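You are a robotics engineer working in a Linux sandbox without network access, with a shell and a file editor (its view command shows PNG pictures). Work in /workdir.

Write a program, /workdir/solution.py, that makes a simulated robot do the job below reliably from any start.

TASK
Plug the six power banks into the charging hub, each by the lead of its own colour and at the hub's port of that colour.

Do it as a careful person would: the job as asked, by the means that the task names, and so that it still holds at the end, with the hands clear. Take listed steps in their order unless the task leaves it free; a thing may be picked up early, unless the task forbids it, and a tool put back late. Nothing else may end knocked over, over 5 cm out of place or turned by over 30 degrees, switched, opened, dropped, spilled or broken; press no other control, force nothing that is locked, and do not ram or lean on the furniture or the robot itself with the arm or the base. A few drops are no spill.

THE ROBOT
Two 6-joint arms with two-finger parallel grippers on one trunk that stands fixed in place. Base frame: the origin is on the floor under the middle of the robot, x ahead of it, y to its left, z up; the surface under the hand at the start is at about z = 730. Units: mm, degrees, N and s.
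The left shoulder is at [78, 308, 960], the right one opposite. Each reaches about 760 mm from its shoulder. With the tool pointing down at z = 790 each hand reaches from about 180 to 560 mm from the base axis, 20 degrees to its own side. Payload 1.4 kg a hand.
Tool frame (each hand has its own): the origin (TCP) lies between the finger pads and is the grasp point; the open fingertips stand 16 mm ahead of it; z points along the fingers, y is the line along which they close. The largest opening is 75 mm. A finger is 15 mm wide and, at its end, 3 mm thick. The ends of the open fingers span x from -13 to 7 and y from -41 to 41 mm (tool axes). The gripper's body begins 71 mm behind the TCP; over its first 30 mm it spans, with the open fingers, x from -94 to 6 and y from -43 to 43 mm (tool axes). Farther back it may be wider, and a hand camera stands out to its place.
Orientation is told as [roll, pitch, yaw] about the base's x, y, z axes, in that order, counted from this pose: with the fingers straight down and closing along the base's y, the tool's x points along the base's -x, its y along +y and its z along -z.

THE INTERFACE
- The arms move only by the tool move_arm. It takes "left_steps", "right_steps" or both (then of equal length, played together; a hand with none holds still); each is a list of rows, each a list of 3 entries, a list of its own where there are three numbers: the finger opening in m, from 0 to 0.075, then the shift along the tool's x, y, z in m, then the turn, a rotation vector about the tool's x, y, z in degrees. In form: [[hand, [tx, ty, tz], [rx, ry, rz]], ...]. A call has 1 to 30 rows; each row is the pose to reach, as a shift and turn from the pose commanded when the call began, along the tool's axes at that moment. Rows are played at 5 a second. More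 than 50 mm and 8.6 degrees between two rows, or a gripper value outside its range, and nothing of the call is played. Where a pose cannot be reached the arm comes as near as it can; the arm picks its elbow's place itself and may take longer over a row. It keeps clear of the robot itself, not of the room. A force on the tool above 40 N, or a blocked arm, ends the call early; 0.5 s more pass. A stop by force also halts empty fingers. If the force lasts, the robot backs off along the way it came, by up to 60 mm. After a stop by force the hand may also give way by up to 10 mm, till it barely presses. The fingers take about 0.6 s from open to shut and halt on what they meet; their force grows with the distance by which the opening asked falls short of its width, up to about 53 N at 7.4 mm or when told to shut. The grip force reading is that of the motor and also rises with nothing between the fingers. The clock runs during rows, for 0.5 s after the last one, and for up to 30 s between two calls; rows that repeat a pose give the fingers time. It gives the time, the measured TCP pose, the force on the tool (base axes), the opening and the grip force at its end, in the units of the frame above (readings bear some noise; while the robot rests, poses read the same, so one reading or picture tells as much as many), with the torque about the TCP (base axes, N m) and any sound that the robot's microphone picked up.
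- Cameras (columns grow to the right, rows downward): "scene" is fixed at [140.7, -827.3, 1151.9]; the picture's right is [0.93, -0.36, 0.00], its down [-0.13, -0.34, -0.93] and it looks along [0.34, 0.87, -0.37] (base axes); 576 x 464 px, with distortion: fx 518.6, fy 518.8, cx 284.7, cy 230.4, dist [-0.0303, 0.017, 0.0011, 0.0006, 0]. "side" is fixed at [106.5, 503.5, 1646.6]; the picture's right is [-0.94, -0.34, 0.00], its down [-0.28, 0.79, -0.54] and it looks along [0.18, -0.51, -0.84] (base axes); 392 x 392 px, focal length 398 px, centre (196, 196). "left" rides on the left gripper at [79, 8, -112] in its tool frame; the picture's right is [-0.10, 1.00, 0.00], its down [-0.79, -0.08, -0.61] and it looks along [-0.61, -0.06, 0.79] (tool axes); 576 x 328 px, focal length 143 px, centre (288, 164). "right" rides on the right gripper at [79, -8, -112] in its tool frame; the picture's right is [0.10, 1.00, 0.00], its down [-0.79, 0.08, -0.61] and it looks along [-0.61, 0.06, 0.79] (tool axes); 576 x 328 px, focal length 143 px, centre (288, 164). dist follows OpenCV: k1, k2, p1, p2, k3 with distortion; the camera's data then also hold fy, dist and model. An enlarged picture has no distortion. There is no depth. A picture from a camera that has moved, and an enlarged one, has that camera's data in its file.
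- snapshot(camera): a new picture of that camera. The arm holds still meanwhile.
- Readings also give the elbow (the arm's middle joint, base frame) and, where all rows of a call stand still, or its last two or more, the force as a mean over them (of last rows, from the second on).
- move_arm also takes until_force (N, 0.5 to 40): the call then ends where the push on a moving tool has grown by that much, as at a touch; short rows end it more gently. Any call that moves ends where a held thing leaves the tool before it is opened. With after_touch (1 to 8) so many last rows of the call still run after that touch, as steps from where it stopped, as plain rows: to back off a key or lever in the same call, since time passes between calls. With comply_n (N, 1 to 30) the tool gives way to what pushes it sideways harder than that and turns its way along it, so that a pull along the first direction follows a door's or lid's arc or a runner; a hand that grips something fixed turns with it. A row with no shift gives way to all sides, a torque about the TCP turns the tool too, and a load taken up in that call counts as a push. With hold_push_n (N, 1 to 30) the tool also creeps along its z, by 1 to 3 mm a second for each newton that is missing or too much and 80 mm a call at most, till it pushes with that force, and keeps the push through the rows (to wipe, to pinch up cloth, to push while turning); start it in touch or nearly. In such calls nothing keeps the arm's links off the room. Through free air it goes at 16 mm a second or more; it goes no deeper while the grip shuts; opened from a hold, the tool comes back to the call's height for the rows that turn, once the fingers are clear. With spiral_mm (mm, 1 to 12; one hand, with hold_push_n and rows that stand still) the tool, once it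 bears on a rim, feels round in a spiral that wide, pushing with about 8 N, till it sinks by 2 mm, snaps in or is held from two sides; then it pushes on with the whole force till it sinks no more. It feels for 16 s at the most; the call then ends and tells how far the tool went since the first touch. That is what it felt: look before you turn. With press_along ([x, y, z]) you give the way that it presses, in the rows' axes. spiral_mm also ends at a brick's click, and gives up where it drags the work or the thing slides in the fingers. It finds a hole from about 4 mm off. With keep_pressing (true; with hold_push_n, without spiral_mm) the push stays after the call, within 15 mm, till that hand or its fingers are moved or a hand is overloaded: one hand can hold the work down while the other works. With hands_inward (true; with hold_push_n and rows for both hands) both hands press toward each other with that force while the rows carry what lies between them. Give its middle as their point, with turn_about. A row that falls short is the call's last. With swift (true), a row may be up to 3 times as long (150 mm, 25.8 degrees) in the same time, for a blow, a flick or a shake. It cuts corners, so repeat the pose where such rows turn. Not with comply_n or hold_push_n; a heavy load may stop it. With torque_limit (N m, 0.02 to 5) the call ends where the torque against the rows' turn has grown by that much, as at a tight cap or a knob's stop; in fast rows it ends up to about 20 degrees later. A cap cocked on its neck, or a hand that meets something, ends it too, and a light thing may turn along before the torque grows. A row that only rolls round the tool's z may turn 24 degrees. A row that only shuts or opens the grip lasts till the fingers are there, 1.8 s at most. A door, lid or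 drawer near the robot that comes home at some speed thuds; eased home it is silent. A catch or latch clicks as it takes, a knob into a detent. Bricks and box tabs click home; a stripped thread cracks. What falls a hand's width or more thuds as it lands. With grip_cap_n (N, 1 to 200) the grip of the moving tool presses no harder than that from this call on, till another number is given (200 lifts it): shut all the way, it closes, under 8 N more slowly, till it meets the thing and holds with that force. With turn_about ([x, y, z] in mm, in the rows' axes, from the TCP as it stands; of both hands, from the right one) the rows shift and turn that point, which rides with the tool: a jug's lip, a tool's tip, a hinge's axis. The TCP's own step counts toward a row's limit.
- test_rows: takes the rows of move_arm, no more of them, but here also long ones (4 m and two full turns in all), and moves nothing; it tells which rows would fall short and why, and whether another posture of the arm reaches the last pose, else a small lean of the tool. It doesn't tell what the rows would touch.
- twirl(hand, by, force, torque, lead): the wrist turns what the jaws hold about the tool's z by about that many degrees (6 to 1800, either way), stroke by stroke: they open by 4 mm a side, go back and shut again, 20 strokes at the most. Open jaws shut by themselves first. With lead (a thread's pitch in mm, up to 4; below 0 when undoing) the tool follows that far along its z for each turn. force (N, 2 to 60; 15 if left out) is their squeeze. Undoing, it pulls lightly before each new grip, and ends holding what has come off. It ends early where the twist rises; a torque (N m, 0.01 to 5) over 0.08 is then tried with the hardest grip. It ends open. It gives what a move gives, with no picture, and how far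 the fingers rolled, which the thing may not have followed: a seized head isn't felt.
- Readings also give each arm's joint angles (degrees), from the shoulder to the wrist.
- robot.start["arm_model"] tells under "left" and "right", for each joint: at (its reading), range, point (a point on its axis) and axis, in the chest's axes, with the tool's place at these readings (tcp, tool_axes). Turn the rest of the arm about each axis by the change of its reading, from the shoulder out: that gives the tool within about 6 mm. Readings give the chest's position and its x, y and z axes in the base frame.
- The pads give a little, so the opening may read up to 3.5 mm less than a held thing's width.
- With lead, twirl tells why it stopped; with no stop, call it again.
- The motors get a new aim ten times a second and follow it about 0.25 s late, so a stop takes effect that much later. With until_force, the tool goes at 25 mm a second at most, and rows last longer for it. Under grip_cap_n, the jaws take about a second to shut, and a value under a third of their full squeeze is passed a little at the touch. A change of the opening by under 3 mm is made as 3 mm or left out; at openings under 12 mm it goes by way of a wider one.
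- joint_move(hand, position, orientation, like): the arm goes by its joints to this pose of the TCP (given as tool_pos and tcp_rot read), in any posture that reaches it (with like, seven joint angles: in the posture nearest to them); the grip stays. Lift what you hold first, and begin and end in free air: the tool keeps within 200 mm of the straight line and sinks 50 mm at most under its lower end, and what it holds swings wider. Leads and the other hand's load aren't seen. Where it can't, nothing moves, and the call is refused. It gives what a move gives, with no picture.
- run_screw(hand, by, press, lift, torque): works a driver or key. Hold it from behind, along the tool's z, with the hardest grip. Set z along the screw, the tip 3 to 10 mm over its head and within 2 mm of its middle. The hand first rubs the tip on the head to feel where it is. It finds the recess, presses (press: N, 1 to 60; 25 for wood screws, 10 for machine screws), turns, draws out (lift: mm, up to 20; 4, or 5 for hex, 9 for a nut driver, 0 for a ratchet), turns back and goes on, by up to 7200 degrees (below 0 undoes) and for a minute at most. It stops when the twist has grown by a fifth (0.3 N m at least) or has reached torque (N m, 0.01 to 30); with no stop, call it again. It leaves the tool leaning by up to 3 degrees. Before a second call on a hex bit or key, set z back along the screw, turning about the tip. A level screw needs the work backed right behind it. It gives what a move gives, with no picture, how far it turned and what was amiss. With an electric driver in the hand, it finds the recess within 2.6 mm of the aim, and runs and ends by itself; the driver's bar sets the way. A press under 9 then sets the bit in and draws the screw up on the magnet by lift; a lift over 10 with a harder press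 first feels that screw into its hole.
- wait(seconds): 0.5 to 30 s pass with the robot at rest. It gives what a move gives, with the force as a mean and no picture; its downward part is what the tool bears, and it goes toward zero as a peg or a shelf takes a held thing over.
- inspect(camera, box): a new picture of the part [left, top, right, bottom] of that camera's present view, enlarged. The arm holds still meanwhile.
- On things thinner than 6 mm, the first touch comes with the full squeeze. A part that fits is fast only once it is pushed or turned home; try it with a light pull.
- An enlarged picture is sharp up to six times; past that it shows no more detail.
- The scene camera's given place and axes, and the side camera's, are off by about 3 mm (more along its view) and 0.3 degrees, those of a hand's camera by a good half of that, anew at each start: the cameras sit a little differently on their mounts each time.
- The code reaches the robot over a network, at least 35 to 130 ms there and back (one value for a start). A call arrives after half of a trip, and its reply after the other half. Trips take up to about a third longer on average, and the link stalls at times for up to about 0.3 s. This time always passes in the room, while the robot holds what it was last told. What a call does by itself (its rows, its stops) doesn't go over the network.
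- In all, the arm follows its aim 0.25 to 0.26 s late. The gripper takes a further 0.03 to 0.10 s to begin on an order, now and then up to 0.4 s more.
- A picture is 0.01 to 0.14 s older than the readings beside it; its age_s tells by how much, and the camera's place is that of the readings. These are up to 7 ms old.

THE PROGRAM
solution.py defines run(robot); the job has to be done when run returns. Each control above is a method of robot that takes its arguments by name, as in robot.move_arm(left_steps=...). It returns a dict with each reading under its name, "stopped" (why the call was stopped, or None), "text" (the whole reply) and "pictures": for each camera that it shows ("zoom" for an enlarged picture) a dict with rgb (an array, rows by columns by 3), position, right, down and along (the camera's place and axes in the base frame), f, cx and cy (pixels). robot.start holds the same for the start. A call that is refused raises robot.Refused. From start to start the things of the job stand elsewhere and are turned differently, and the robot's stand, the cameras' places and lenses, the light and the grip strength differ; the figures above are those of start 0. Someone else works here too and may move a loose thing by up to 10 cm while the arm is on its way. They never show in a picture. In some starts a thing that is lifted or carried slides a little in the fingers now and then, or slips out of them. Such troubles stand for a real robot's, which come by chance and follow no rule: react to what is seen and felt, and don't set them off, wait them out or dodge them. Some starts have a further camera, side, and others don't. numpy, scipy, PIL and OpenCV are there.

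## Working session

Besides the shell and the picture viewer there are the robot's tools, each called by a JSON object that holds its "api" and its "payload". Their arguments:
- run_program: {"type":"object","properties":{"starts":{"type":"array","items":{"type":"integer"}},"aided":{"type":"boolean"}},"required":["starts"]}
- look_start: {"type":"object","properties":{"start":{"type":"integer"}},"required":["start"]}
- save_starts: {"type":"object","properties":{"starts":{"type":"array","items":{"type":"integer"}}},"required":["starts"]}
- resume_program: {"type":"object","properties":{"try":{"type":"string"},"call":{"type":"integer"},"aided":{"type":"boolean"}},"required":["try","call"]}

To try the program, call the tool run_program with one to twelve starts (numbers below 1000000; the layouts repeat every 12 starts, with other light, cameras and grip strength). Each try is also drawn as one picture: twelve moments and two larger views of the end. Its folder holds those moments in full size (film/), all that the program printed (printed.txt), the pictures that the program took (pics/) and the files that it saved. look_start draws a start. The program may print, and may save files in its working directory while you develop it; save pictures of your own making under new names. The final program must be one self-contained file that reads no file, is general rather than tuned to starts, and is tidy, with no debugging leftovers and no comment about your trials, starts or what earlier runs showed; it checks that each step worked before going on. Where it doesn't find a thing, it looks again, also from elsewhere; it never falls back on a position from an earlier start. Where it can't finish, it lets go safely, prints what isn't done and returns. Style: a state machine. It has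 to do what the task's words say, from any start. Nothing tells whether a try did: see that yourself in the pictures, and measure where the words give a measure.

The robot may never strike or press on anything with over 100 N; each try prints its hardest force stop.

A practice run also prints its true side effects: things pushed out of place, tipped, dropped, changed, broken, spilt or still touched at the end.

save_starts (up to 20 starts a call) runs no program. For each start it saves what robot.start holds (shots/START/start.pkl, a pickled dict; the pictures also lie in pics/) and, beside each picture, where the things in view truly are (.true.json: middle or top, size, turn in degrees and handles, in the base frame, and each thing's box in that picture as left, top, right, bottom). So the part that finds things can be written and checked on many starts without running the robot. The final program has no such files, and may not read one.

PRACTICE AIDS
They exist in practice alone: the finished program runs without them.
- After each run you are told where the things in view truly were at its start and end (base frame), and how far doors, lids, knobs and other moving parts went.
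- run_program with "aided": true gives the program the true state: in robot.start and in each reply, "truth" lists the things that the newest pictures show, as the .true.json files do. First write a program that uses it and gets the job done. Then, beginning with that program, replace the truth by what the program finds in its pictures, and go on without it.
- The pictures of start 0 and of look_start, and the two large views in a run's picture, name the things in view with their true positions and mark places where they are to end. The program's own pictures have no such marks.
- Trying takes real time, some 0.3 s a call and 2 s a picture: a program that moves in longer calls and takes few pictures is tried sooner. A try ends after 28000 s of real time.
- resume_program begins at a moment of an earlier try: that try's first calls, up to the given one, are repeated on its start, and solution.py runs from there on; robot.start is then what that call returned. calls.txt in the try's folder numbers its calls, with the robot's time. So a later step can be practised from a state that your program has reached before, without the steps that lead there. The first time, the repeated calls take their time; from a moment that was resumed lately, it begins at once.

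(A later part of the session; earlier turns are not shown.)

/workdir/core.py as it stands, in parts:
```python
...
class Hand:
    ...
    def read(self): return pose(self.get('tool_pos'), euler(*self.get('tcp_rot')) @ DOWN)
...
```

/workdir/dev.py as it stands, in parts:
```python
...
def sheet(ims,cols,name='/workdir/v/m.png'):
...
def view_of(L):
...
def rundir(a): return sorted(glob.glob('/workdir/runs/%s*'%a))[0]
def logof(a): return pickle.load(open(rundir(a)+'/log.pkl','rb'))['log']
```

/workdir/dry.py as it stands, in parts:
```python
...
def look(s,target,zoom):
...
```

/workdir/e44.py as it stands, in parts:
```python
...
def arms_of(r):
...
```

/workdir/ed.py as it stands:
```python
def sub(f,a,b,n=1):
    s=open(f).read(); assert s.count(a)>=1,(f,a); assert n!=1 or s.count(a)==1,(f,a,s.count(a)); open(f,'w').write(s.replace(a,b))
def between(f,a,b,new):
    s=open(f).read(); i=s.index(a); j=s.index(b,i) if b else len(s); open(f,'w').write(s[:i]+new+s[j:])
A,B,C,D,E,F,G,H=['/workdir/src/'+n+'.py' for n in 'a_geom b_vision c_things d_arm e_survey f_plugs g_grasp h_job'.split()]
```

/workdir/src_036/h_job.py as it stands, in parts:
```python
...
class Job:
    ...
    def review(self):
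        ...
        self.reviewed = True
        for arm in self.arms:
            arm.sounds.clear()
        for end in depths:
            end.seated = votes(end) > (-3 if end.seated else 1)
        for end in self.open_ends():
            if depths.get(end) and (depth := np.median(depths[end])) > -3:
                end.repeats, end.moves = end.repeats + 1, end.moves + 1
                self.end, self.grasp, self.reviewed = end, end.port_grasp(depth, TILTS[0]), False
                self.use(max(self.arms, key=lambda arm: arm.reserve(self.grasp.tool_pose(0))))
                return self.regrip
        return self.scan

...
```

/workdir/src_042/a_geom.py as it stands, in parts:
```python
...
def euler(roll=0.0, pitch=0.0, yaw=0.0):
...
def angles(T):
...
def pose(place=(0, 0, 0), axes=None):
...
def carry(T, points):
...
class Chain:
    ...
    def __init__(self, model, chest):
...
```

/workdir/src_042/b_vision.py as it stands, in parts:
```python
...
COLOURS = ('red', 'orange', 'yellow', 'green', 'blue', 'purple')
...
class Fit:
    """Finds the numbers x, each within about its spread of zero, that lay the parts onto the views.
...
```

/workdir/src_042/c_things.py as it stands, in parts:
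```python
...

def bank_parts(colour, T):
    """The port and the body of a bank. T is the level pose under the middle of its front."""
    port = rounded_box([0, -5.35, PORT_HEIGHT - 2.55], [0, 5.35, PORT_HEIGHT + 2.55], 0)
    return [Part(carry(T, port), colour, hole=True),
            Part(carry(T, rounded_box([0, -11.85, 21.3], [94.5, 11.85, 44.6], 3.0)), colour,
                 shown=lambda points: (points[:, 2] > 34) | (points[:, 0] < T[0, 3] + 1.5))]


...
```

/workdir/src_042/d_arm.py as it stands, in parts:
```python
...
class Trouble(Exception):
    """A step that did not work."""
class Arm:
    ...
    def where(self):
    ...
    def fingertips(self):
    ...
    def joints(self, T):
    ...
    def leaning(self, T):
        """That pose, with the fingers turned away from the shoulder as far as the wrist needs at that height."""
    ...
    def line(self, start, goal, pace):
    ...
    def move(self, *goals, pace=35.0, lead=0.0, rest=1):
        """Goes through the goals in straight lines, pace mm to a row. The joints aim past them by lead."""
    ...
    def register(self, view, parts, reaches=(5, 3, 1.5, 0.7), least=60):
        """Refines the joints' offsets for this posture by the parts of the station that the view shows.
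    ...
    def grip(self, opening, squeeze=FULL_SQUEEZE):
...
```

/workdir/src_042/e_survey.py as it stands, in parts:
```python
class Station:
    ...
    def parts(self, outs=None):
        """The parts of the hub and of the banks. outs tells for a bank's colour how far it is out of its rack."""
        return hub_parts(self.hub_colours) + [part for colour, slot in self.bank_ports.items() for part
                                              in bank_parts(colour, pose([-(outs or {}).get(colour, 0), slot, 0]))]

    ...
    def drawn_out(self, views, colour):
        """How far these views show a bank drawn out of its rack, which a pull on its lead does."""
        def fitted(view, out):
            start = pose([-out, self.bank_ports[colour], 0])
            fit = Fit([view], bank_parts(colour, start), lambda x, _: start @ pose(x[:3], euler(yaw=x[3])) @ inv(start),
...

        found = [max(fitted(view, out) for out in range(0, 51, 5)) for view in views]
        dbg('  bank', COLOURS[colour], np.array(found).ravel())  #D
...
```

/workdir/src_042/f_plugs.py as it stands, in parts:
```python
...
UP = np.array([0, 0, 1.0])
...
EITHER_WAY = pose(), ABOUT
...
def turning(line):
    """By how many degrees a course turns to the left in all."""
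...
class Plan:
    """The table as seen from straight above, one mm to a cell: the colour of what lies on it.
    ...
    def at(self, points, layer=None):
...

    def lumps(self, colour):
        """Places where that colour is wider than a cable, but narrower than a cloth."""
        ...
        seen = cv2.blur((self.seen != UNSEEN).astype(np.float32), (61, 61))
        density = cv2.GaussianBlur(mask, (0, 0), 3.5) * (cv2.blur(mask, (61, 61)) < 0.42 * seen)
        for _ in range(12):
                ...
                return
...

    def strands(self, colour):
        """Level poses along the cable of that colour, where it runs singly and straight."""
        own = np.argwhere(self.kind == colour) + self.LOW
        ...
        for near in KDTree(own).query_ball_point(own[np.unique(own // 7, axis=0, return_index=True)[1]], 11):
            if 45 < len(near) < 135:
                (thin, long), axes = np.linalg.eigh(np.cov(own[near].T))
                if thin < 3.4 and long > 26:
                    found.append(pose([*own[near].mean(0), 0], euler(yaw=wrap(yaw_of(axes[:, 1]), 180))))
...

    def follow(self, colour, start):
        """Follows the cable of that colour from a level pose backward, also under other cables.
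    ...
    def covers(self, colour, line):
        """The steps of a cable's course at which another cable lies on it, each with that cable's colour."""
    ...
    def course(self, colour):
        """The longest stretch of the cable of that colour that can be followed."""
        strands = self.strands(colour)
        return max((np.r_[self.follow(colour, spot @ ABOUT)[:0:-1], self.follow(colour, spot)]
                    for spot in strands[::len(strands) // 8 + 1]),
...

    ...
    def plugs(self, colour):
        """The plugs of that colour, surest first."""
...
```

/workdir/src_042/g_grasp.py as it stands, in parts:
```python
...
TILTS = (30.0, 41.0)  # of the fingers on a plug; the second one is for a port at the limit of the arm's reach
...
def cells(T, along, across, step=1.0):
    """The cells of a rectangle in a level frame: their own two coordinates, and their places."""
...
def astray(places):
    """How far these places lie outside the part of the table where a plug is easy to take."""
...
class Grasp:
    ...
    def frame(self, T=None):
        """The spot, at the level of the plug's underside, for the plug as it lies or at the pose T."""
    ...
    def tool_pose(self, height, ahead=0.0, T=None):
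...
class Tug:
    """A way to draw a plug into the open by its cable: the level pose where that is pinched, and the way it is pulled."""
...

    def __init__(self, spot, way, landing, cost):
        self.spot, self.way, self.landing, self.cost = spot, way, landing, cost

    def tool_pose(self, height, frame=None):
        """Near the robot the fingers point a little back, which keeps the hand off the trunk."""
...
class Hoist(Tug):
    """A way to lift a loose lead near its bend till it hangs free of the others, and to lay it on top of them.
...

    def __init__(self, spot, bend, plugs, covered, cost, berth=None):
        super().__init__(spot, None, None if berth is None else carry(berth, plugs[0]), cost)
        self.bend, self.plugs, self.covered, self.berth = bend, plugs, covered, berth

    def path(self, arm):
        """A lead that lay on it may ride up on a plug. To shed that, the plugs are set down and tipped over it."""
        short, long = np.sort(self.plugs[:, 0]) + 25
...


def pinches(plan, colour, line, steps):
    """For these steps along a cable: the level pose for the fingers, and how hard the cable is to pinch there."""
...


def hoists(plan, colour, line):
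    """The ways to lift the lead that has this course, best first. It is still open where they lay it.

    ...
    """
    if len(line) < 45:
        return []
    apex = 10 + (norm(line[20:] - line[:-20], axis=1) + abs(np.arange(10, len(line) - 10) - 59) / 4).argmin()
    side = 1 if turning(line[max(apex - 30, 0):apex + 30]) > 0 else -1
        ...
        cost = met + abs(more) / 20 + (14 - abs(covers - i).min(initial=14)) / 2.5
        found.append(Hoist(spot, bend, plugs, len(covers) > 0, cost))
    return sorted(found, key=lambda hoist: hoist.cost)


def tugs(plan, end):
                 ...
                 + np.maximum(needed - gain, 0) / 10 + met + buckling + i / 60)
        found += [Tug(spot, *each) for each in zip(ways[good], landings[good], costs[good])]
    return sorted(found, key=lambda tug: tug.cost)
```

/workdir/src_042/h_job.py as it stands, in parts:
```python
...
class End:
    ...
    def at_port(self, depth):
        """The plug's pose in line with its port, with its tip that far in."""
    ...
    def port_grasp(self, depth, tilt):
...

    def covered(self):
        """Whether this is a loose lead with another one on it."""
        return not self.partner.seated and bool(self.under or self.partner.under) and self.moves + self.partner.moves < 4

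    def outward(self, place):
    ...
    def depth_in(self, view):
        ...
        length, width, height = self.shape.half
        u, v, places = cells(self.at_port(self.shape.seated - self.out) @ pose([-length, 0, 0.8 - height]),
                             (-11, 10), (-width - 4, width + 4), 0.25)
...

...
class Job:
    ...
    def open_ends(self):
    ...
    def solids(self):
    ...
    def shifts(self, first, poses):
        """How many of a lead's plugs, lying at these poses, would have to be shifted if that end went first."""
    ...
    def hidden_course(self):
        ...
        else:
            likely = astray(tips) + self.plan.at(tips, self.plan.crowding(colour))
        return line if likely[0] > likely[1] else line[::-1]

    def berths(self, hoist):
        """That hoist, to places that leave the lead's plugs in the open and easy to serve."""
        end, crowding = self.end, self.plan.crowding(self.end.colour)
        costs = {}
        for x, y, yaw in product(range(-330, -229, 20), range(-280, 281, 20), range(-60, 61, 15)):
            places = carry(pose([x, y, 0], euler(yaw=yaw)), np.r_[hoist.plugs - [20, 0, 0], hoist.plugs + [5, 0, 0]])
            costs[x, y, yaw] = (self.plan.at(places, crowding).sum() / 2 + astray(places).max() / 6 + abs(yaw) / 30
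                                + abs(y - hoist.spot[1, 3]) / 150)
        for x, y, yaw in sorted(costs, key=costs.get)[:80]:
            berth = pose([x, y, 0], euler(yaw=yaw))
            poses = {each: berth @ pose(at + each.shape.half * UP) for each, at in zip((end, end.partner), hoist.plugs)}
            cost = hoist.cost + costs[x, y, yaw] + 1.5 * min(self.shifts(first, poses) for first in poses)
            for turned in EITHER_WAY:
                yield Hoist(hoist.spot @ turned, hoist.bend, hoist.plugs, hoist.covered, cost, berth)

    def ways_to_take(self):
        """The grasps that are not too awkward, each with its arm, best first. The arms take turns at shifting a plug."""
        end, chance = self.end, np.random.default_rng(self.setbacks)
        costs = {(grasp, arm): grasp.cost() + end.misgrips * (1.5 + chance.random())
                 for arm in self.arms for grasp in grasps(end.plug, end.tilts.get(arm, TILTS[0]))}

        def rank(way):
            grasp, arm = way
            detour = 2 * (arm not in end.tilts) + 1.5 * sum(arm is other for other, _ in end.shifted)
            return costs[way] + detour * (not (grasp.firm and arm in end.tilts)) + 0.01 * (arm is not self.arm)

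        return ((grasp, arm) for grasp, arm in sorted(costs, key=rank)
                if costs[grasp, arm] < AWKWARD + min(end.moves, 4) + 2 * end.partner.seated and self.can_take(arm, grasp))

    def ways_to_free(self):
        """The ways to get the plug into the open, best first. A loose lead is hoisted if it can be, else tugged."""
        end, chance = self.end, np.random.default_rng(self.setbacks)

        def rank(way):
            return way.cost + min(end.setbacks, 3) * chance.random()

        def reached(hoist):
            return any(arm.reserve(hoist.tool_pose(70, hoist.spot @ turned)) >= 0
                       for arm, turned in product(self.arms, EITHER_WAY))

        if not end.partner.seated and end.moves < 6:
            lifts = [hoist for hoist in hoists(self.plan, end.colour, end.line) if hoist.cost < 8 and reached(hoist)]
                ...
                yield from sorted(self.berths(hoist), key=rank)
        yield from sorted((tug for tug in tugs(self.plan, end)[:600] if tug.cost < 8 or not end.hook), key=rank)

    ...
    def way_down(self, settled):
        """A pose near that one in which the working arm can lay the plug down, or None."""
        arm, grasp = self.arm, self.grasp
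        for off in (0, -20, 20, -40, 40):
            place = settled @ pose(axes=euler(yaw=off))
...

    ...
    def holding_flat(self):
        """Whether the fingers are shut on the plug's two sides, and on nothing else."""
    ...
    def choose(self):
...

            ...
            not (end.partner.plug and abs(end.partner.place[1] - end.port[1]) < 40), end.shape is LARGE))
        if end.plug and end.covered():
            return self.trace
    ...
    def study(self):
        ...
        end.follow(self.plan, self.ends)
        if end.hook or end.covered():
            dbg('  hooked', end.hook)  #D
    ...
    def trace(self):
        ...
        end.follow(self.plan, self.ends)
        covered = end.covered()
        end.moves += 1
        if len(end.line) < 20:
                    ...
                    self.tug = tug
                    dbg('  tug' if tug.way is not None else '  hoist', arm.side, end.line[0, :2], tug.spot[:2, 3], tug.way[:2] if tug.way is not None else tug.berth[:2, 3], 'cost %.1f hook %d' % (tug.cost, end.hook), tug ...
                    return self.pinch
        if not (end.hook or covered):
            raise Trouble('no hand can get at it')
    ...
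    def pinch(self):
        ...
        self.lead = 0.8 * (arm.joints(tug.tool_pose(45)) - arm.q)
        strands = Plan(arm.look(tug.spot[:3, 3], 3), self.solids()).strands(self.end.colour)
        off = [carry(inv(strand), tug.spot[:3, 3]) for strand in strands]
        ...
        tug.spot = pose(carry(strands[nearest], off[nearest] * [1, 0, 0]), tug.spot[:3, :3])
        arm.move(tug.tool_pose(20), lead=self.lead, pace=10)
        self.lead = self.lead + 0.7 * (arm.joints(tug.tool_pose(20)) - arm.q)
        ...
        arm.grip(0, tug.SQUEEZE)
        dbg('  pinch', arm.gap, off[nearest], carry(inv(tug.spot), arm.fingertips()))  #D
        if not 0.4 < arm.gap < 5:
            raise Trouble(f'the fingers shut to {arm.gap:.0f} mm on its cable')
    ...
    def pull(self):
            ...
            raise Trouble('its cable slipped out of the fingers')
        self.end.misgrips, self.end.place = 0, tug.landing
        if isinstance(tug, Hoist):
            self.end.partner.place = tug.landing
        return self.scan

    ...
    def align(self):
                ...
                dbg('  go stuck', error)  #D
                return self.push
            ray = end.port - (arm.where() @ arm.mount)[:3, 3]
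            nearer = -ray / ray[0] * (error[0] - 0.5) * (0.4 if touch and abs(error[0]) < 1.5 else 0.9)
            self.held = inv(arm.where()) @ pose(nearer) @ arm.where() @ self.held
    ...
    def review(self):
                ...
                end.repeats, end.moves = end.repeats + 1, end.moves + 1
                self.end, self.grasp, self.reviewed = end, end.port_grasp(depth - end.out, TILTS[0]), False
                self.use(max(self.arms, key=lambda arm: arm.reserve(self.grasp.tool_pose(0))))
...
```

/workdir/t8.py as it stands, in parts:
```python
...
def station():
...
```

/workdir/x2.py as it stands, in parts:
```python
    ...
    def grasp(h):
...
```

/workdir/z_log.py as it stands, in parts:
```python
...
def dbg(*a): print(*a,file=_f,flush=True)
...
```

```bash
cd /workdir && cat > ed44.py <<'E'
from ed import *
# ---- tugs and hoists know their end
sub(G,'''    def __init__(self, spot, way, landing, cost):
        self.spot, self.way, self.landing, self.cost = spot, way, landing, cost
''','''    def __init__(self, end, spot, way, landing, cost):
        self.end, self.spot, self.way, self.landing, self.cost = end, spot, way, landing, cost
''')
sub(G,'''    def __init__(self, spot, bend, plugs, covered, cost, berth=None):
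        super().__init__(spot, None,''','''    def __init__(self, end, spot, bend, plugs, covered, cost, berth=None):
        super().__init__(end, spot, None,''')
between(G,'''        """A lead that lay on it may ride''','''def pinches''','''        """A lead with none on it is lifted as it is laid: in an arc, so that its plugs are not dragged over others.

        A lead that lay on it may ride up on a plug. To shed that, the plugs are set down and tipped over it.
        """
        short, long = np.sort(self.plugs[:, 0]) + 25

        def arc(foot, way, shares):
            way = way * min(1, (-45 - foot[0, 3]) / max(way[0], 1))
            return [(3 + (long + 15) * share ** 0.85, pose(way * share ** 1.2) @ foot) for share in shares]

        goal = self.berth @ inv(self.bend) @ self.spot
        rise = arc(self.spot, (self.end.line[0] - self.spot[:3, 3]) * 0.8 * (not self.covered), (0.03, 0.3, 0.65, 1.05))
        if self.covered and self.spot[0, 3] < -150:
            past = pose([80, 0, 0]) @ self.spot
            rise += [(short - 10, self.spot), (short - 70, past), (long + 45, past)]
        fall = arc(goal, (long + 15) * self.berth[:3, 0], (1, 0.7, 0.35, 0.1, 0))
        steps = rise + [(long + 45, fall[0][1])] + fall + [(80, goal)]
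        return [arm.leaning(self.tool_pose(height, frame)) for height, frame in steps]


''')
sub(G,'''def hoists(plan, colour, line):
    """The ways to lift the lead that has this course, best first.''','''def hoists(plan, end):
    """The ways to lift that end's lead, best first.''')
sub(G,'''    if len(line) < 45:
        return []
''','''    colour, line = end.colour, end.line
    if len(line) < 45:
        return []
''')
sub(G,"found.append(Hoist(spot, bend,","found.append(Hoist(end, spot, bend,")
sub(G,"found += [Tug(spot, *each)","found += [Tug(end, spot, *each)")
# ---- doubled strands
sub(F,'''    def strands(self, colour):
        """Level poses along the cable of that colour, where it runs singly and straight."""''','''    def strands(self, colour, abreast=1):
        """Level poses along the cable of that colour, where it runs straight, singly or so many abreast."""''')
sub(F,"if 45 < len(near) < 135:","if 45 < len(near) < 135 * abreast:")
sub(F,"if thin < 3.4 and long > 26:","if thin < 3.4 * abreast ** 2 and long > 26:")
sub(F,'''        strands = self.strands(colour)
        return max(''','''        strands = self.strands(colour) or self.strands(colour, 2)
        return max(''')
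sub(F,'''    def lumps(self, colour):''','''    def density(self, mask, radius):
        return cv2.GaussianBlur(mask.astype(np.float32), (0, 0), radius)

    def lumps(self, colour):''')
sub(F,"density = cv2.GaussianBlur(mask, (0, 0), 3.5) *","density = self.density(mask, 3.5) *")
# ---- job
sub(H,'''    def covered(self):
        """Whether this is a loose lead with another one on it."""
        return not self.partner.seated and bool(self.under or self.partner.under) and self.moves + self.partner.moves < 4
''','''    def muddled(self):
        """Whether this is a loose lead that had better be laid anew: covered, back to front, looped or doubled."""
        ends = self, self.partner
        if self.partner.seated or self.moves + self.partner.moves > 3:
            return False
        return (any(end.under or abs(angles(end.plug.T)[2]) > 115 or abs(turning(end.line)) > 300 for end in ends if end.plug)
                or all(end.plug for end in ends) and norm(self.place - self.partner.place) < 16)
''')
sub(H,"end.plug and end.covered()","end.plug and end.muddled()")
sub(H,"if end.hook or end.covered():","if end.hook or end.muddled():")
sub(H,"        covered = end.covered()\n","        muddled = end.muddled()\n")
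sub(H,"if not (end.hook or covered):","if not (end.hook or muddled):")
sub(H,"likely = astray(tips) + self.plan.at(tips, self.plan.crowding(colour))",
 "lumpy = 12 * self.plan.density(self.plan.kind == colour, 7)\n            likely = np.minimum(astray(tips) / 10, 3) + self.plan.at(tips, self.plan.crowding(colour) + lumpy)")
between(H,"    def berths(self, hoist):","    def ways_to_take",'''    def berths(self, hoist):
        """That hoist, to places that keep the lead off the others, and its plugs well away from plugged ones."""
        end, plan = hoist.end, self.plan
        crowding = plan.crowding(end.colour)
        danger = 2 * crowding + 60 * plan.density(plan.plugged, 28)
        legs = np.linspace(hoist.plugs * [0, 1, 0], hoist.plugs, 12)
        costs = {}
        for x, y, yaw in product(range(-330, -229, 20), range(-280, 281, 20), range(-75, 76, 15)):
            berth = pose([x, y, 0], euler(yaw=yaw))
            places = carry(berth, np.r_[hoist.plugs - [20, 0, 0], hoist.plugs + [5, 0, 0]])
            costs[x, y, yaw] = (plan.at(places, danger).mean() + plan.at(carry(berth, legs), crowding).mean()
                                + astray(places).max() / 6 + abs(yaw) / 30 + abs(y - hoist.spot[1, 3]) / 150)
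        for x, y, yaw in sorted(costs, key=costs.get)[:100]:
            berth = pose([x, y, 0], euler(yaw=yaw))
            poses = {each: berth @ pose(at + each.shape.half * UP) for each, at in zip((end, end.partner), hoist.plugs)}
            cost = hoist.cost + costs[x, y, yaw] + 1.2 * min(self.shifts(first, poses) for first in poses)
            for turned in EITHER_WAY:
                yield Hoist(end, hoist.spot @ turned, hoist.bend, hoist.plugs, hoist.covered, cost, berth)

    def uppermost(self):
        """The ends of the loose lead at hand and of those on it, in the order in which their leads are best hoisted.

        A lead that crosses the hoisted one near its own plug slides off, but one that does so with its bend is dragged.
        """
        end = self.end
        loose = [other for other in self.open_ends() if other.plug and not other.partner.seated]
        on_it = self.plan.covers(end.colour, end.line).values()
        rivals = [other for other in loose if other is end.partner or other.colour in on_it]
        for other in rivals:
            other.follow(self.plan, self.ends)

        def burden(each):
            dragged = [min((norm(each.line[step] - other.place) for other in loose if other.colour == colour), default=60)
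                       for step, colour in self.plan.covers(each.colour, each.line).items()]
            return max(dragged, default=0) + 40 * (each.colour != end.colour) + 90 * (not each.plug) + 60 * (len(each.line) < 80)

        dbg('  burdens', ' '.join('%s%s:%d/%d' % (COLOURS[e.colour][0], e.shape.name[0].upper(), burden(e), len(e.line)) for e in [end] + rivals))  #D
        return sorted([end] + rivals, key=burden)

''')
between(H,'''        if not end.partner.seated and end.moves < 6:''',"        yield from sorted((tug for","""        for each in self.uppermost() if end.moves < 6 and not end.partner.seated else []:
            lifts = [hoist for hoist in hoists(self.plan, each) if hoist.cost < 8 and reached(hoist)]
            for hoist in sorted(lifts, key=rank)[:4]:
                yield from sorted(self.berths(hoist), key=rank)
""")
sub(H,"""  hoist', arm.side, end.line[0, :2],""","""  hoist', arm.side, tug.end.line[0, :2],""")
between(H,"        strands = Plan(arm.look(tug.spot","        arm.move(tug.tool_pose(20), lead","""        plan = Plan(arm.look(tug.spot[:3, 3], 3), self.solids())
        for abreast in 1, 2:
            strands = [strand for strand in plan.strands(tug.end.colour, abreast) if norm((strand - tug.spot)[:3, 3]) < 18]
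            if strands:
                break
        else:
            raise Trouble('its cable is not where it was seen')
        strand = min(strands, key=lambda each: norm((each - tug.spot)[:3, 3]) + 15 * abs(each[:3, 1] @ tug.spot[:3, 0]))
        off = carry(inv(strand), tug.spot[:3, 3])
        tug.spot = pose(carry(strand, off * [1, 0, 0]), tug.spot[:3, :3])
""")
sub(H,"dbg('  pinch', arm.gap, off[nearest],","dbg('  pinch', arm.gap, off, abreast,")
sub(H,"if not 0.4 < arm.gap < 5:","if not 0.4 < arm.gap < 2 + 3 * abreast:")
sub(H,'''        self.end.misgrips, self.end.place = 0, tug.landing
        if isinstance(tug, Hoist):
            self.end.partner.place = tug.landing
''','''        self.end.misgrips, tug.end.place = 0, tug.landing
        if isinstance(tug, Hoist):
            tug.end.partner.place = tug.landing
            self.end = self.end if tug.end.colour == self.end.colour else None
''')
E
python ed44.py && python dry.py | tail -3; cat dry.py; cat e44.py | head -30
```

```text
{'scan': 15, 'choose': 14, 'study': 10, 'T: it is not where it was seen': 3, 'recover': 12, 'trace': 10, 'pinch': 10, 'T: its cable is not where it w': 6, 'hover': 3, 'descend': 1, 'take': 1, 'lift': 1, 'pull': 4, 'T: its cable slipped out of th': 3}
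# dry run of the state machine on logged pictures, to catch exceptions
import dev,collections,traceback
from dev import *
L=logof('023_start3'); seen=collections.Counter()
dev.LOG=L; dev.dbg=(lambda *a:print(*a)) if len(sys.argv)>1 else (lambda *a:None); dev.mark=lambda *a:''
class Stop(Exception): pass
def cp(job,state):
    seen[state.__name__]+=1
    if sum(seen.values())>N[0]: raise Stop
dev.checkpoint=cp
def play(s,aims,may_stall=False,**k):
    s.aim=s.read=aims[-1]; s.q=s.chain.solve(s.read,s.q)[0]; s.sounds.add('snap')
    s.gap=s.opening or (2 if J.tug and J.end and NOW[0] else J.grasp.width-1 if J.grasp else 0)
NOW=[0]
def look(s,target,zoom):
    cam=(s.where()@s.mount)[:3,3]
    i=min(POOL,key=lambda i:norm(L[i]['T'][:3,3]-cam)+30*abs(L[i]['f']/143-zoom)); v=view_of(L[i]); v.n=i; return v
Arm.play=play; Arm.can_go=lambda s,*g:bool(s.rows(g)); Arm.look=look; Arm.register=lambda *a,**k:True
_p=Job.pinch
def pinch(s):
    NOW[0]=1
    try: return _p(s)
    finally: NOW[0]=0
Job.pinch=pinch
import builtins; dev.print=lambda *a:seen.update(['T:'+a[0].split(':')[-1][:28]])
for POOL,seated,n in ((range(8,22),'',25),(range(144,151),'brpy',40),(range(192,198),'brpyo',25)):
    r=Fake(3); r.Refused=KeyError; J=Job(r); N=[sum(seen.values())+n]
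    for a in J.arms: a.station=L[20]['station']
    J.arm=J.arms[1]
    for port,c,b in zip(HUB_PORTS,(3,4,0,5,2,1),(220,-175,265,-265,175,-220)):
        p=End(c,LARGE,port),End(c,SMALL,b); p[0].partner,p[1].partner=p[::-1]; J.ends+=p
        for e in p: e.seated=COLOURS[c][0] in seated
    J.station.hub_colours=[3,4,0,5,2,1]; J.station.bank_ports=dict(zip((0,3,2,4,1,5),BANK_PORTS))
    for e,a,t in product(J.ends,J.arms,TILTS[::-1]):
        if a.reserve(e.port_grasp(8,t).tool_pose(0),bend=38)>=0: e.tilts[a]=t
    J.reviewed=len(seated)<5
    J.resumed=J.scan; dev.traceback=traceback
    try: J.run()
    except Stop: pass
    except Exception: traceback.print_exc()
print(dict(seen))
# re-run registration on logged views
import dev
from dev import *
from e42 import PARTS
import multiprocessing as mp, zlib, io
def arms_of(r):
    C=pickle.load(open(rundir(r)+'/check.pkl','rb'))
    class U(pickle.Unpickler):
        def persistent_load(s,i): return LARGE if i=='L' else SMALL if i=='S' else getattr(dev,i[1:]) if i[0]=='c' else None
    job,_=U(io.BytesIO(zlib.decompress(C[min(C)]))).load(); return job
def job(r):
    J=arms_of(r); A={a.side:a for a in J.arms}; out=[]; n=0; t=0
    for i,l in enumerate(logof(r)):
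        if 'reg' not in l or l['tag']=='survey': continue
        if l['tag'] in('align','push') or (l['tag']=='offer' and l['f']>340): continue
        a=A[l['side']]; a.offsets=l['offsets']; v=view_of(l); v.T=a.correction(v.q)@v.read; T0=v.T
        P=J.station.parts()
        t0=time.process_time(); ok=a.register(v,P); t+=time.process_time()-t0; n+=1
        p=np.array([0,np.clip(v.T[1,3],-265,265),33]); sc=v.f/norm(p-v.T[:3,3])
        d=norm(v.project(p)-v.project(p,l['T']))/sc; d0=norm(v.project(p)-v.project(p,T0))/sc
        if d>2.5 or ok!=l['reg']:
            m=[Fit([v],P,lambda x,_:v.T@inv(T),[1e-3],(1,)).matched for T in (l['T'],v.T)]
            out.append('%s%d %d>%d d%.0f %d>%d'%(l['tag'][:3],i,l['reg'],ok,d,*m))
    return r+' n%d %.2fs '%(n,t/n)+' | '.join(out)
if __name__=='__main__':
    RUNS=sys.argv[1:] or '041_start26 041_start28 041_start30 036_start15 036_start23 036_start12 036_start14 036_start18 036_start16 037_start13 037_start17 037_start19 037_start20 037_start21 037_start22'.split()
    for s in mp.Pool(4).map(job,RUNS): print(s)
```

```bash
cd /workdir && cat > e51.py <<'E'
from e49 import *
L=logof('042_start39'); J=arms_of('042_start39')
idx=[i for i,l in enumerate(L) if l['tag']=='review' and l['f']>400 and abs(l['T'][1,3]+175)<110]
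print(idx)
def drawn(out,tip):
    edge=np.array([-4,0,21.3]); return pose(edge,euler(pitch=-tip))@pose(-edge-[out,0,0])
ims=[]
for i in idx[:6]:
    v=view_of(L[i]); res=[]
    for out in range(40,91,5):
        for tip in (0,6,12,18,24):
            S=pose([0,-175,0])@drawn(out,tip)
            P=bank_parts(4,pose())[1:]
            f=Fit([v],P,lambda x,_:S@pose(x[:3],euler(yaw=x[3])),[3,1.5,.7,1],(3,1.5,.7,.7))
            res.append((f.matched,out-f.x[0],tip,f.x[1],f.x[3]))
    print(i,np.array(sorted(res)[::-1][:3]).round(1).tolist())
    ims.append(v.rgb[::-1,::-1].copy())
sheet(ims,3)
E
python e51.py
```

```text
[281, 283, 285, 287, 289, 291, 293, 295, 297, 299, 301, 303, 305]
281 [[67.0, 72.6, 12.0, -3.0, 2.4], [67.0, 72.5, 12.0, -3.0, 2.4], [66.0, 70.1, 24.0, 2.8, -2.7]]
283 [[84.0, 70.8, 18.0, -1.2, 0.5], [79.0, 69.4, 24.0, 0.6, -0.9], [77.0, 70.8, 18.0, -1.2, 0.4]]
285 [[72.0, 71.2, 18.0, -0.6, 0.3], [71.0, 72.2, 12.0, -1.4, 1.0], [71.0, 72.2, 12.0, -1.4, 1.0]]
287 [[74.0, 72.3, 12.0, -1.6, 1.3], [74.0, 71.3, 18.0, -0.4, 0.2], [72.0, 69.8, 24.0, 0.9, -0.8]]
289 [[73.0, 71.1, 18.0, -0.8, 0.4], [73.0, 71.1, 18.0, -0.8, 0.3], [70.0, 69.8, 24.0, 0.6, -0.8]]
291 [[70.0, 71.2, 18.0, -0.5, 0.2], [69.0, 71.2, 18.0, -0.5, 0.2], [66.0, 69.8, 24.0, 0.8, -0.8]]
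```

```bash
cd /workdir && cat > ed45.py <<'E'
from ed import *
sub(C,'''def bank_parts(colour, T):
    """The port and the body of a bank. T is the level pose under the middle of its front."""''','''def drawn(out):
    """How a bank has moved that is drawn so far out of its rack. Past its middle it tips down onto the table."""
    edge = np.array([-4, 0, 21.3])
    tip = np.degrees(np.arcsin(edge[2] / (out + edge[0]))) if out > 52 else 0
    return pose(edge, euler(pitch=-tip)) @ pose(-edge - [out, 0, 0])


def bank_parts(colour, T):
    """The port and the body of a bank. T is the pose under the middle of its front."""''')
sub(C,"shown=lambda points: (points[:, 2] > 34) | (points[:, 0] < T[0, 3] + 1.5))]","shown=lambda points: (carry(inv(T), points)[:, ::2] * [-1, 1] > [-1.5, 34]).any(1))]")
sub(E,"bank_parts(colour, pose([-(outs or {}).get(colour, 0), slot, 0]))]","bank_parts(colour, pose([0, slot, 0]) @ drawn((outs or {}).get(colour, 0)))]")
sub(E,"start = pose([-out, self.bank_ports[colour], 0])","start = pose([0, self.bank_ports[colour], 0]) @ drawn(out)")
sub(E,"for out in range(0, 51, 5))","for out in range(0, 86, 5))")
sub(H,"cells(self.at_port(self.shape.seated - self.out) @ pose(","cells(drawn(self.out) @ self.at_port(self.shape.seated) @ pose(")
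sub(H,"end.port_grasp(depth - end.out, TILTS[0])","end.port_grasp(depth, TILTS[0])")
between(H,"        arm, grasp = self.arm, self.grasp\n        arm.offsets, arm.opening, self.lead, self.tries","        return self.push\n\n    def recover","""        arm, grasp, out = self.arm, self.grasp, self.end.out
        arm.offsets, arm.opening, self.lead, self.tries = arm.usual_offsets, grasp.opening, np.zeros(6), 0
        above, near, *steps = (drawn(out) @ grasp.tool_pose(height) for height in (70, 35, 24, 16, 0))
        arm.move(above, near)
        self.marks = self.station.parts({self.end.colour: out})
        if not arm.register(arm.look(self.end.port, 2.4), self.marks, least=40):
            raise Trouble('its port does not show')
        for step in steps:
            arm.move(step, lead=self.lead, pace=5)
            self.lead = self.lead + 0.7 * (arm.joints(step) - arm.q)
        arm.grip(0)
        dbg('  gap', arm.gap, carry(inv(drawn(out) @ grasp.frame()), arm.fingertips()))  #D
        if not self.holding_flat():
            raise Trouble(f'the fingers shut to {arm.gap:.0f} mm on it')
        self.held, self.regripped = inv(arm.where()) @ drawn(out) @ grasp.plug.T, True
        if out:
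            arm.move(pose([-out, 0, 0]) @ grasp.tool_pose(0), grasp.tool_pose(0), lead=self.lead, pace=5)
            self.marks = self.station.parts()
""")
E
python ed45.py && python dry.py | tail -3; cat > e52.py <<'E'
# offline: what would be hoisted at the first trace checkpoints
from e49 import *
import re
dev.dbg=print; dev.LOG={}
for r in sys.argv[1:]:
    txt=open(rundir(r)+'/out.txt').read()
    for c in re.findall(r'> trace .*@(\d+)',txt):
        J=at(r,int(c)); e=J.end
        if e.partner.seated or not e.plug: continue
        for x in J.ends: x.shifted=[]
        print(r,c,e.name,e.muddled(),end='')
        e.follow(J.plan,J.ends); J.uppermost()
E
python e52.py 041_start{24,25,26,27,28,29,30,31,32,33,34,35} 042_start{26,36,37,38,39,40} 2>&1 | tail -40; grep -n "> review\|> trace" runs/042_start39/out.txt
```

```text
{'scan': 15, 'choose': 14, 'study': 10, 'T: it is not where it was seen': 3, 'recover': 12, 'trace': 10, 'pinch': 10, 'T: its cable is not where it w': 6, 'hover': 3, 'descend': 1, 'take': 1, 'lift': 1, 'pull': 4, 'T: its cable slipped out of th': 3}
Traceback (most recent call last):
  File "/workdir/e52.py", line 8, in <module>
    J=at(r,int(c)); e=J.end
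  File "/workdir/e49.py", line 3, in at
    C=pickle.load(open(rundir(r)+'/check.pkl','rb'))
                  ~~~~^^^^^^^^^^^^^^^^^^^^^^^^^^^^^
FileNotFoundError: [Errno 2] No such file or directory: '/workdir/runs/041_start24/check.pkl'
49:> trace purple large plug @143 174s
91:> trace blue small plug @243 317s
119:> trace blue large plug @297 406s
165:> trace red small plug @400 548s
209:> trace green large plug @495 684s
215:> trace green small plug @523 722s
224:> trace green small plug @544 766s
230:> trace green large plug @562 806s
260:> trace green small plug @620 899s
337:> review  @762 1085s
```

```bash
cd /workdir && ls runs/041_start24; ls -d runs/03[6-9]* runs/04*| tr '\n' ' '; python e52.py $(for d in runs/03[67]* runs/04[12]*; do [ -f $d/check.pkl ] && basename $d; done) 2>&1 | tail -50
```

```text
out.txt
pics
printed.txt
solution.py
runs/036_start12 runs/036_start14 runs/036_start15 runs/036_start16 runs/036_start18 runs/036_start23 runs/037_start13 runs/037_start17 runs/037_start19 runs/037_start20 runs/037_start21 runs/037_start22 runs/038_start15 runs/039_start23 runs/040_start13 runs/041_start24 runs/041_start25 runs/041_start26 runs/041_start27 runs/041_start28 runs/041_start29 runs/041_start30 runs/041_start31 runs/041_start32 runs/041_start33 runs/041_start34 runs/041_start35 runs/042_start26 runs/042_start36 runs/042_start37 runs/042_start38 runs/042_start39 runs/042_start40 037_start20 488 red large plug True  burdens rL:0/110 rS:60/110
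037_start21 39 red small plug True  burdens rS:175/110 bL:135/110 bS:131/110 rL:179/110
037_start21 137 yellow small plug True  burdens yS:200/110 pL:142/110 pS:145/110 yL:198/110
037_start21 268 purple large plug True  burdens pL:60/110 pS:60/110
037_start21 381 blue large plug True  burdens bL:60/103 bS:60/110
037_start21 412 blue large plug True  burdens bL:60/108 bS:60/103
037_start21 507 green large plug True  burdens gL:60/110 gS:0/110
037_start22 36 purple large plug True  burdens pL:188/110 bL:241/110 bS:244/110 pS:186/110
037_start22 290 yellow small plug True  burdens yS:60/110 yL:60/110
037_start22 386 orange small plug True  burdens oS:60/110 oL:60/110
037_start22 507 green large plug False  burdens gL:60/46 gS:60/32
041_start26 829 yellow large plug True  burdens yL:60/105 bL:254/110 bS:250/110 yS:60/110
041_start26 1257 blue small plug True  burdens bS:60/110 bL:60/110
041_start26 1360 red small plug True  burdens rS:60/110 rL:0/110
041_start28 36 blue large plug True  burdens bL:56/110 bS:53/110 rL:196/110 rS:192/110
041_start28 228 yellow small plug True  burdens yS:60/109 yL:60/108
041_start28 252 yellow large plug False  burdens yL:0/99 yS:60/44
041_start28 373 purple small plug False  burdens pS:0/110 pL:0/110
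041_start30 150 blue small plug True  burdens bS:60/110 bL:60/110
041_start30 246 yellow large plug True  burdens yL:60/110 yS:60/110
041_start30 262 yellow small plug True  burdens yS:120/44 yL:60/31
041_start30 594 green large plug False  burdens gL:60/31 gS:60/31
041_start30 615 green large plug False  burdens gL:60/37 gS:60/28
041_start30 642 green large plug True  burdens gL:120/43 gS:60/37
042_start26 163 blue small plug True  burdens bS:213/110 bL:215/110 yL:100/110 yS:96/110
042_start26 225 blue large plug False  burdens bL:0/110 bS:0/107
042_start26 1231 yellow small plug False  burdens yS:60/36 yL:60/58
042_start26 1484 yellow small plug False  burdens yS:0/110 yL:0/110
042_start36 35 red large plug True  burdens rL:217/110 bL:251/110 bS:250/110 rS:210/110 oL:247/110 oS:229/110
042_start36 64 red large plug True  burdens rL:157/110 bL:256/110 bS:250/110 rS:156/110
042_start36 182 blue small plug True  burdens bS:60/110 bL:60/110
042_start36 209 blue small plug True  burdens bS:60/109 bL:60/110
042_start36 317 yellow small plug True  burdens yS:60/108 yL:60/103
042_start36 585 orange large plug True  burdens oL:120/45 oS:60/38
042_start37 118 red large plug True  burdens rL:116/110 rS:118/110 oL:246/107 oS:247/110
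042_start37 215 yellow small plug True  burdens yS:60/110 yL:60/109
042_start37 522 orange large plug True  burdens oL:120/34 oS:60/27
042_start38 117 blue small plug True  burdens bS:214/110 bL:216/110 yL:99/110 yS:99/110
042_start38 339 yellow large plug True  burdens yL:60/97 yS:60/100
042_start39 143 purple large plug True  burdens pL:201/110 gL:202/110 gS:202/110 pS:199/110
042_start39 243 blue small plug True  burdens bS:60/110 bL:60/110
042_start39 400 red small plug False  burdens rS:0/110 rL:0/110
042_start39 495 green large plug True  burdens gL:60/110 gS:0/110
042_start39 523 green small plug True  burdens gS:60/95 gL:60/108
042_start39 544 green small plug False  burdens gS:60/61 gL:60/40
042_start39 562 green large plug True  burdens gL:60/43 gS:120/53
042_start40 36 blue large plug True  burdens bL:47/110 bS:45/110 rL:193/110 rS:192/110
042_start40 214 yellow small plug True  burdens yS:60/110 yL:60/110
042_start40 237 yellow large plug False  burdens yL:0/110 yS:0/110
042_start40 350 yellow large plug True  burdens yL:60/110 yS:60/110
```

```bash
cd /workdir && cat xm.py; python mk.py res=042_start39:762 res=042_start39:544 res=042_start26:163 res=042_start26:582 xm.py
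```

```text
MORE=110
```

{"api": "resume_program", "payload": {"try": "042_start39", "call": 762}}

```text
start 39: the program ran to its end; ended at 1168 s after 110 calls; force stops 1, the hardest at 40 N; side effects: none; picture: runs/043_start39/film.png
truly, at the start (base frame, mm): orange lead middle [291.0, 216.0, 732.0]; orange large plug middle [412.0, 243.0, 734.0], turned -67.0 degrees; orange small plug middle [394.0, 284.0, 734.0], turned -67.0 degrees; red lead middle [358.0, 222.0, 734.0]; red large plug middle [483.0, 196.0, 734.0], turned -129.0 degrees; red small plug middle [455.0, 162.0, 734.0], turned -129.0 degrees; blue lead middle [380.0, 39.0, 732.0]; blue large plug middle [504.0, 32.0, 734.0], turned -83.0 degrees; blue small plug middle [498.0, 76.0, 734.0], turned -83.0 degrees; yellow lead middle [373.0, -64.0, 732.0]; yellow large plug middle [486.0, -12.0, 734.0], turned -75.0 degrees; yellow small plug middle [497.0, -54.0, 734.0], turned -75.0 degrees; purple lead middle [313.0, -164.0, 734.0]; purple large plug middle [440.0, -161.0, 735.0], turned -77.0 degrees; purple small plug middle [422.0, -107.0, 734.0], turned -81.0 degrees; green lead middle [353.0, -189.0, 733.0]
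truly, at the end (base frame, mm): orange lead middle [414.0, -143.0, 747.0]; orange large plug middle [517.0, -90.0, 764.0], turned -90.0 degrees; orange small plug middle [518.0, -220.0, 764.0], turned -90.0 degrees; red lead middle [434.0, 143.0, 749.0]; red large plug middle [517.0, 18.0, 764.0], turned -91.0 degrees; red small plug middle [517.0, 265.0, 764.0], turned -89.0 degrees; blue lead middle [421.0, -70.0, 749.0]; blue large plug middle [517.0, 54.0, 764.0], turned -90.0 degrees; blue small plug middle [518.0, -174.0, 764.0], turned -91.0 degrees; yellow lead middle [423.0, 61.0, 745.0]; yellow large plug middle [518.0, -54.0, 764.0], turned -90.0 degrees; yellow small plug middle [518.0, 175.0, 764.0], turned -89.0 degrees; purple lead middle [433.0, -141.0, 747.0]; purple large plug middle [518.0, -18.0, 764.0], turned -90.0 degrees; purple small plug middle [518.0, -264.0, 764.0], turned -92.0 degrees; green lead middle [412.0, 164.0, 748.0]
All six banks are plugged into the hub.
```

{"api": "resume_program", "payload": {"try": "042_start26", "call": 163}}

```text
start 26: the program ran to its end; ended at 372 s after 111 calls; force stops 0; side effects: loan blue large is still touched; picture: runs/044_start26/film.png
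truly, at the start (base frame, mm): orange lead middle [251.0, 190.0, 732.0]; orange large plug middle [371.0, 160.0, 734.0], turned -93.0 degrees; orange small plug middle [374.0, 204.0, 734.0], turned -93.0 degrees; red lead middle [350.0, 86.0, 732.0]; red large plug middle [458.0, 147.0, 734.0], turned -71.0 degrees; red small plug middle [473.0, 106.0, 734.0], turned -71.0 degrees; blue lead middle [317.0, -45.0, 733.0]; blue large plug middle [438.0, -20.0, 735.0], turned -63.0 degrees; blue small plug middle [422.0, 23.0, 735.0], turned -70.0 degrees; yellow lead middle [381.0, -15.0, 733.0]; yellow large plug middle [504.0, 2.0, 734.0], turned -91.0 degrees; yellow small plug middle [502.0, -42.0, 734.0], turned -91.0 degrees; purple lead middle [287.0, -131.0, 733.0]; purple large plug middle [387.0, -205.0, 734.0], turned -119.0 degrees; purple small plug middle [405.0, -165.0, 734.0], turned -116.0 degrees; green lead middle [308.0, -302.0, 732.0]
truly, at the end (base frame, mm): orange lead middle [251.0, 190.0, 732.0]; orange large plug middle [371.0, 160.0, 734.0], turned -93.0 degrees; orange small plug middle [374.0, 204.0, 734.0], turned -93.0 degrees; red lead middle [350.0, 86.0, 732.0]; red large plug middle [458.0, 147.0, 734.0], turned -71.0 degrees; red small plug middle [473.0, 106.0, 734.0], turned -71.0 degrees; blue lead middle [384.0, -179.0, 739.0]; blue large plug middle [395.0, -34.0, 735.0], turned -11.0 degrees; blue small plug middle [517.0, -225.0, 764.0], turned -90.0 degrees; yellow lead middle [307.0, 48.0, 733.0]; yellow large plug middle [408.0, 113.0, 734.0], turned -73.0 degrees; yellow small plug middle [436.0, 62.0, 734.0], turned -76.0 degrees; purple lead middle [434.0, -191.0, 747.0]; purple large plug middle [518.0, -68.0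, 764.0], turned -90.0 degrees; purple small plug middle [517.0, -315.0, 764.0], turned -90.0 degrees; green lead middle [308.0, -302.0, 732.0]
blue small plug: the fingers shut to 0 mm on its cable
```

```bash
cd /workdir && cut -c1-250 runs/043_start39/out.txt | tail -22; cut -c1-250 runs/044_start26/out.txt | head -24; python e27.py 044_start26:0-1 044_start26:3-10 044_start26:11-13 044_start26:14-22
```

```text
> review  @762 0s
  bank blue [43.0 71.4 57.7 70.7 47.7 71.0 51.0 71.1 51.7 71.0 41.7 70.9]
review pS[-0.2 0.0 1.3] oS[-0.7 -0.5 0.5 0.0 0.5 0.0 0.0] bS[4.3 3.1 3.8 3.3 3.8]OUT71 oL[-0.4 -0.4 -0.7 -0.4 -0.7 -0.4 -0.7 0.6 -0.7] yL[-1.5 3.3] pL[-0.4 -0.2 -0.2 -0.2 0.1] rL[-0.7 -0.2 -0.4 -0.4 -0.2 -0.7 -0.2 0.1 0.1] bL[-0.4 -0.7 -0.4 0.3 -0.2]
  gap 11.2 [9.4 0.5 6.4]
  tip [0.4 -2.4 2.6] #37 
  F 21
> review  @830 1141s
review pS[1.0 0.3 0.5] oS[0.5 0.0 0.0] bS[-0.2 0.0 0.5 0.5 0.5 1.0] oL[-0.4] yL[-1.0 -1.0 -1.2 -1.0 -1.0 0.6] pL[0.1 -0.2 -0.2 -0.2 -0.2 0.1] rL[-0.2 -0.4 -0.4] bL[-0.4 -0.7] gL[0.1 0.1 0.1] yS[0.5 0.5 0.5] gS[1.0 1.0 1.3] rS[0.3 0.5]
> scan  @870 1165s
> finish  @870 1165s
real 83s cpu 13s calls 872 sim 1168
> trace blue small plug @163 0s
  burdens bS:217/110 bL:220/110 yL:87/110 yS:84/110
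  hoist left [-27.7 8.7] [-250.7 39.9] [-310.0 80.0] cost 3.4 hook 37 [-82.1 118.3] hang 230 yaw -10>14 spot -100 #1
  pinch 0.3 [-3.3 6.0 0.0] 1 [0.6 1.1 2.8]
TROUBLE the fingers shut to 0 mm on its cable 
> scan  @177 225s
choose byrog gL(-103,-246,-4):1.7 gS(-106,-290,-5):0.1 bL(-91,30,22):0.5 bS(-107,73,19):0.8y34 rL(-72,196,19):0.0 rS(-56,155,19):-0.0 yL(-23,51,-1):0.0b31 yS(-28,8,-1):0.5b27 oL(-167,207,-4):1.2 oS(-163,250,-4):0.8
> trace blue small plug @193 247s
  burdens bS:204/110 bL:205/110 yL:86/110 yS:84/110
  hoist left [-28.9 8.2] [-236.2 60.1] [-310.0 80.0] cost 4.0 hook 34 [-74.4 120.3] hang 238 yaw -58>14 spot -148 #11
  pinch 3.2 [-3.3 3.3 0.0] 1 [0.3 3.6 -0.4]
  pulled 3.2
> scan  @210 293s
choose byrog gL(-103,-246,-5):1.5 gS(-101,-287,-5):-0.0 bL(-141,36,39):1.1 bS(-136,59,23):2.4 rL(-72,197,18):0.5y57 rS(-57,155,18):-0.0y60 yL(-122,161,19):1.8 yS(-93,112,14):-0.0 oL(-160,210,-3):0.0 oS(-164,250,-4):0.5
> study blue small plug @226 313s
  study [-135.3 60.2 4.2] [1.4 0.1 22.8] 1.29 #21
  grasp right firm tilt 30 play 14 sweep 10 cost 2.4 snag 0 shove 0 
  lying 0.86 [-1.5 -0.1 1.6] 5.7 [0.9 -0.3 23.1] corner [16.9 3.2 52.4] #23
  err [-2.1 -1.6 0.2]
  lying 0.89 [-1.3 0.6 -0.3] 5.4 [0.8 0.7 23.0] corner [8.8 -0.2 1.2] #24
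  lying 0.89 [-0.7 0.8 -0.1] 5.4 [0.8 0.9 23.2] corner [3.1 -1.8 1.5] #25
  lying 0.89 [-0.3 0.1 0.2] 5.6 [0.7 0.9 23.1] corner [-0.2 -2.5 1.5] #26
  gap 11.2 [-0.5 -0.5 1.3]
> offer  @245 336s
```

View /workdir/v/m.png

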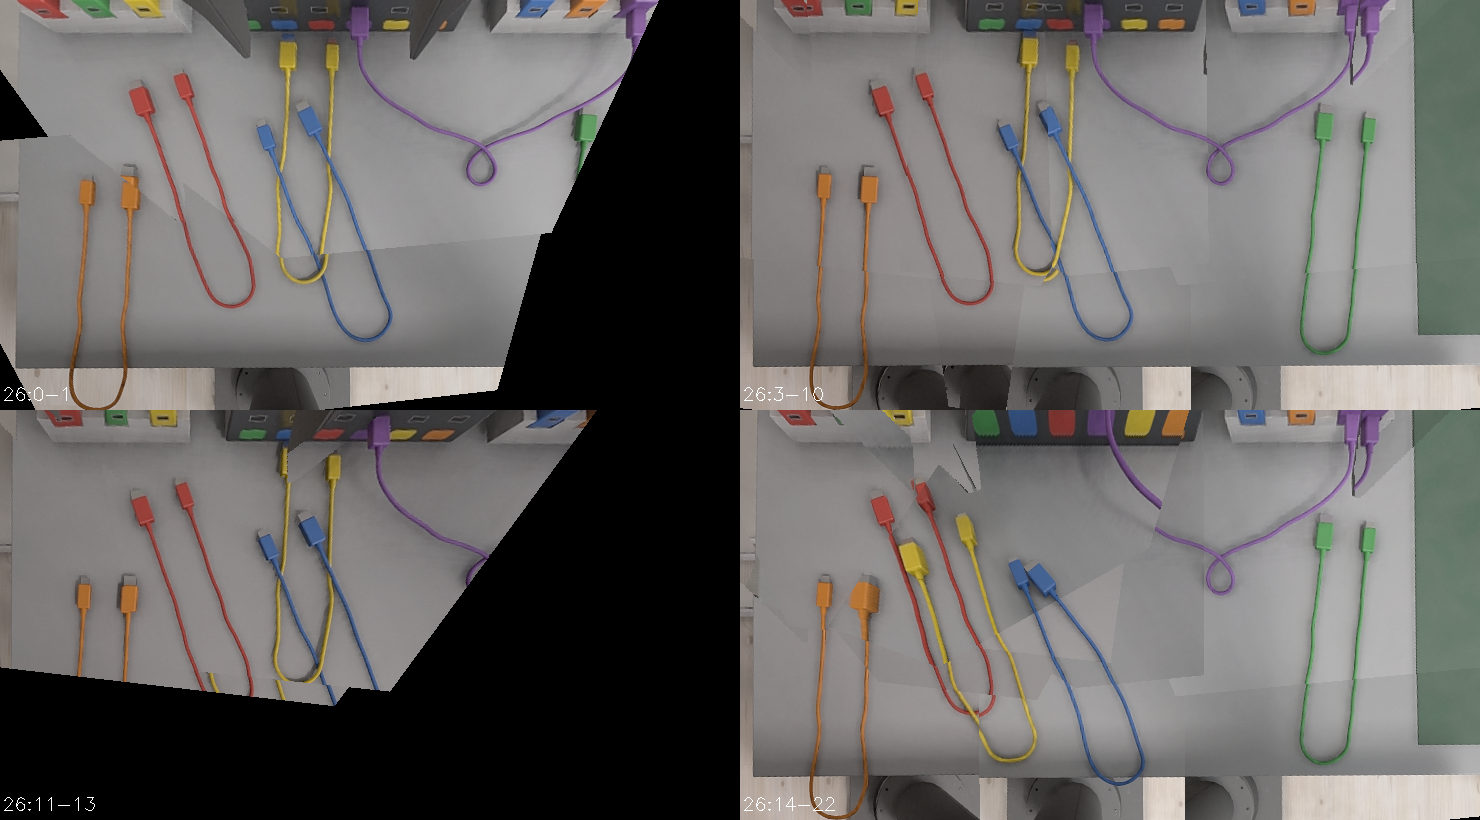

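```bash
cd /workdir && echo "MORE=230" > xm2.py && python mk.py res=042_start39:544 res=042_start26:582 xm2.py
```

```text
(no output)
```

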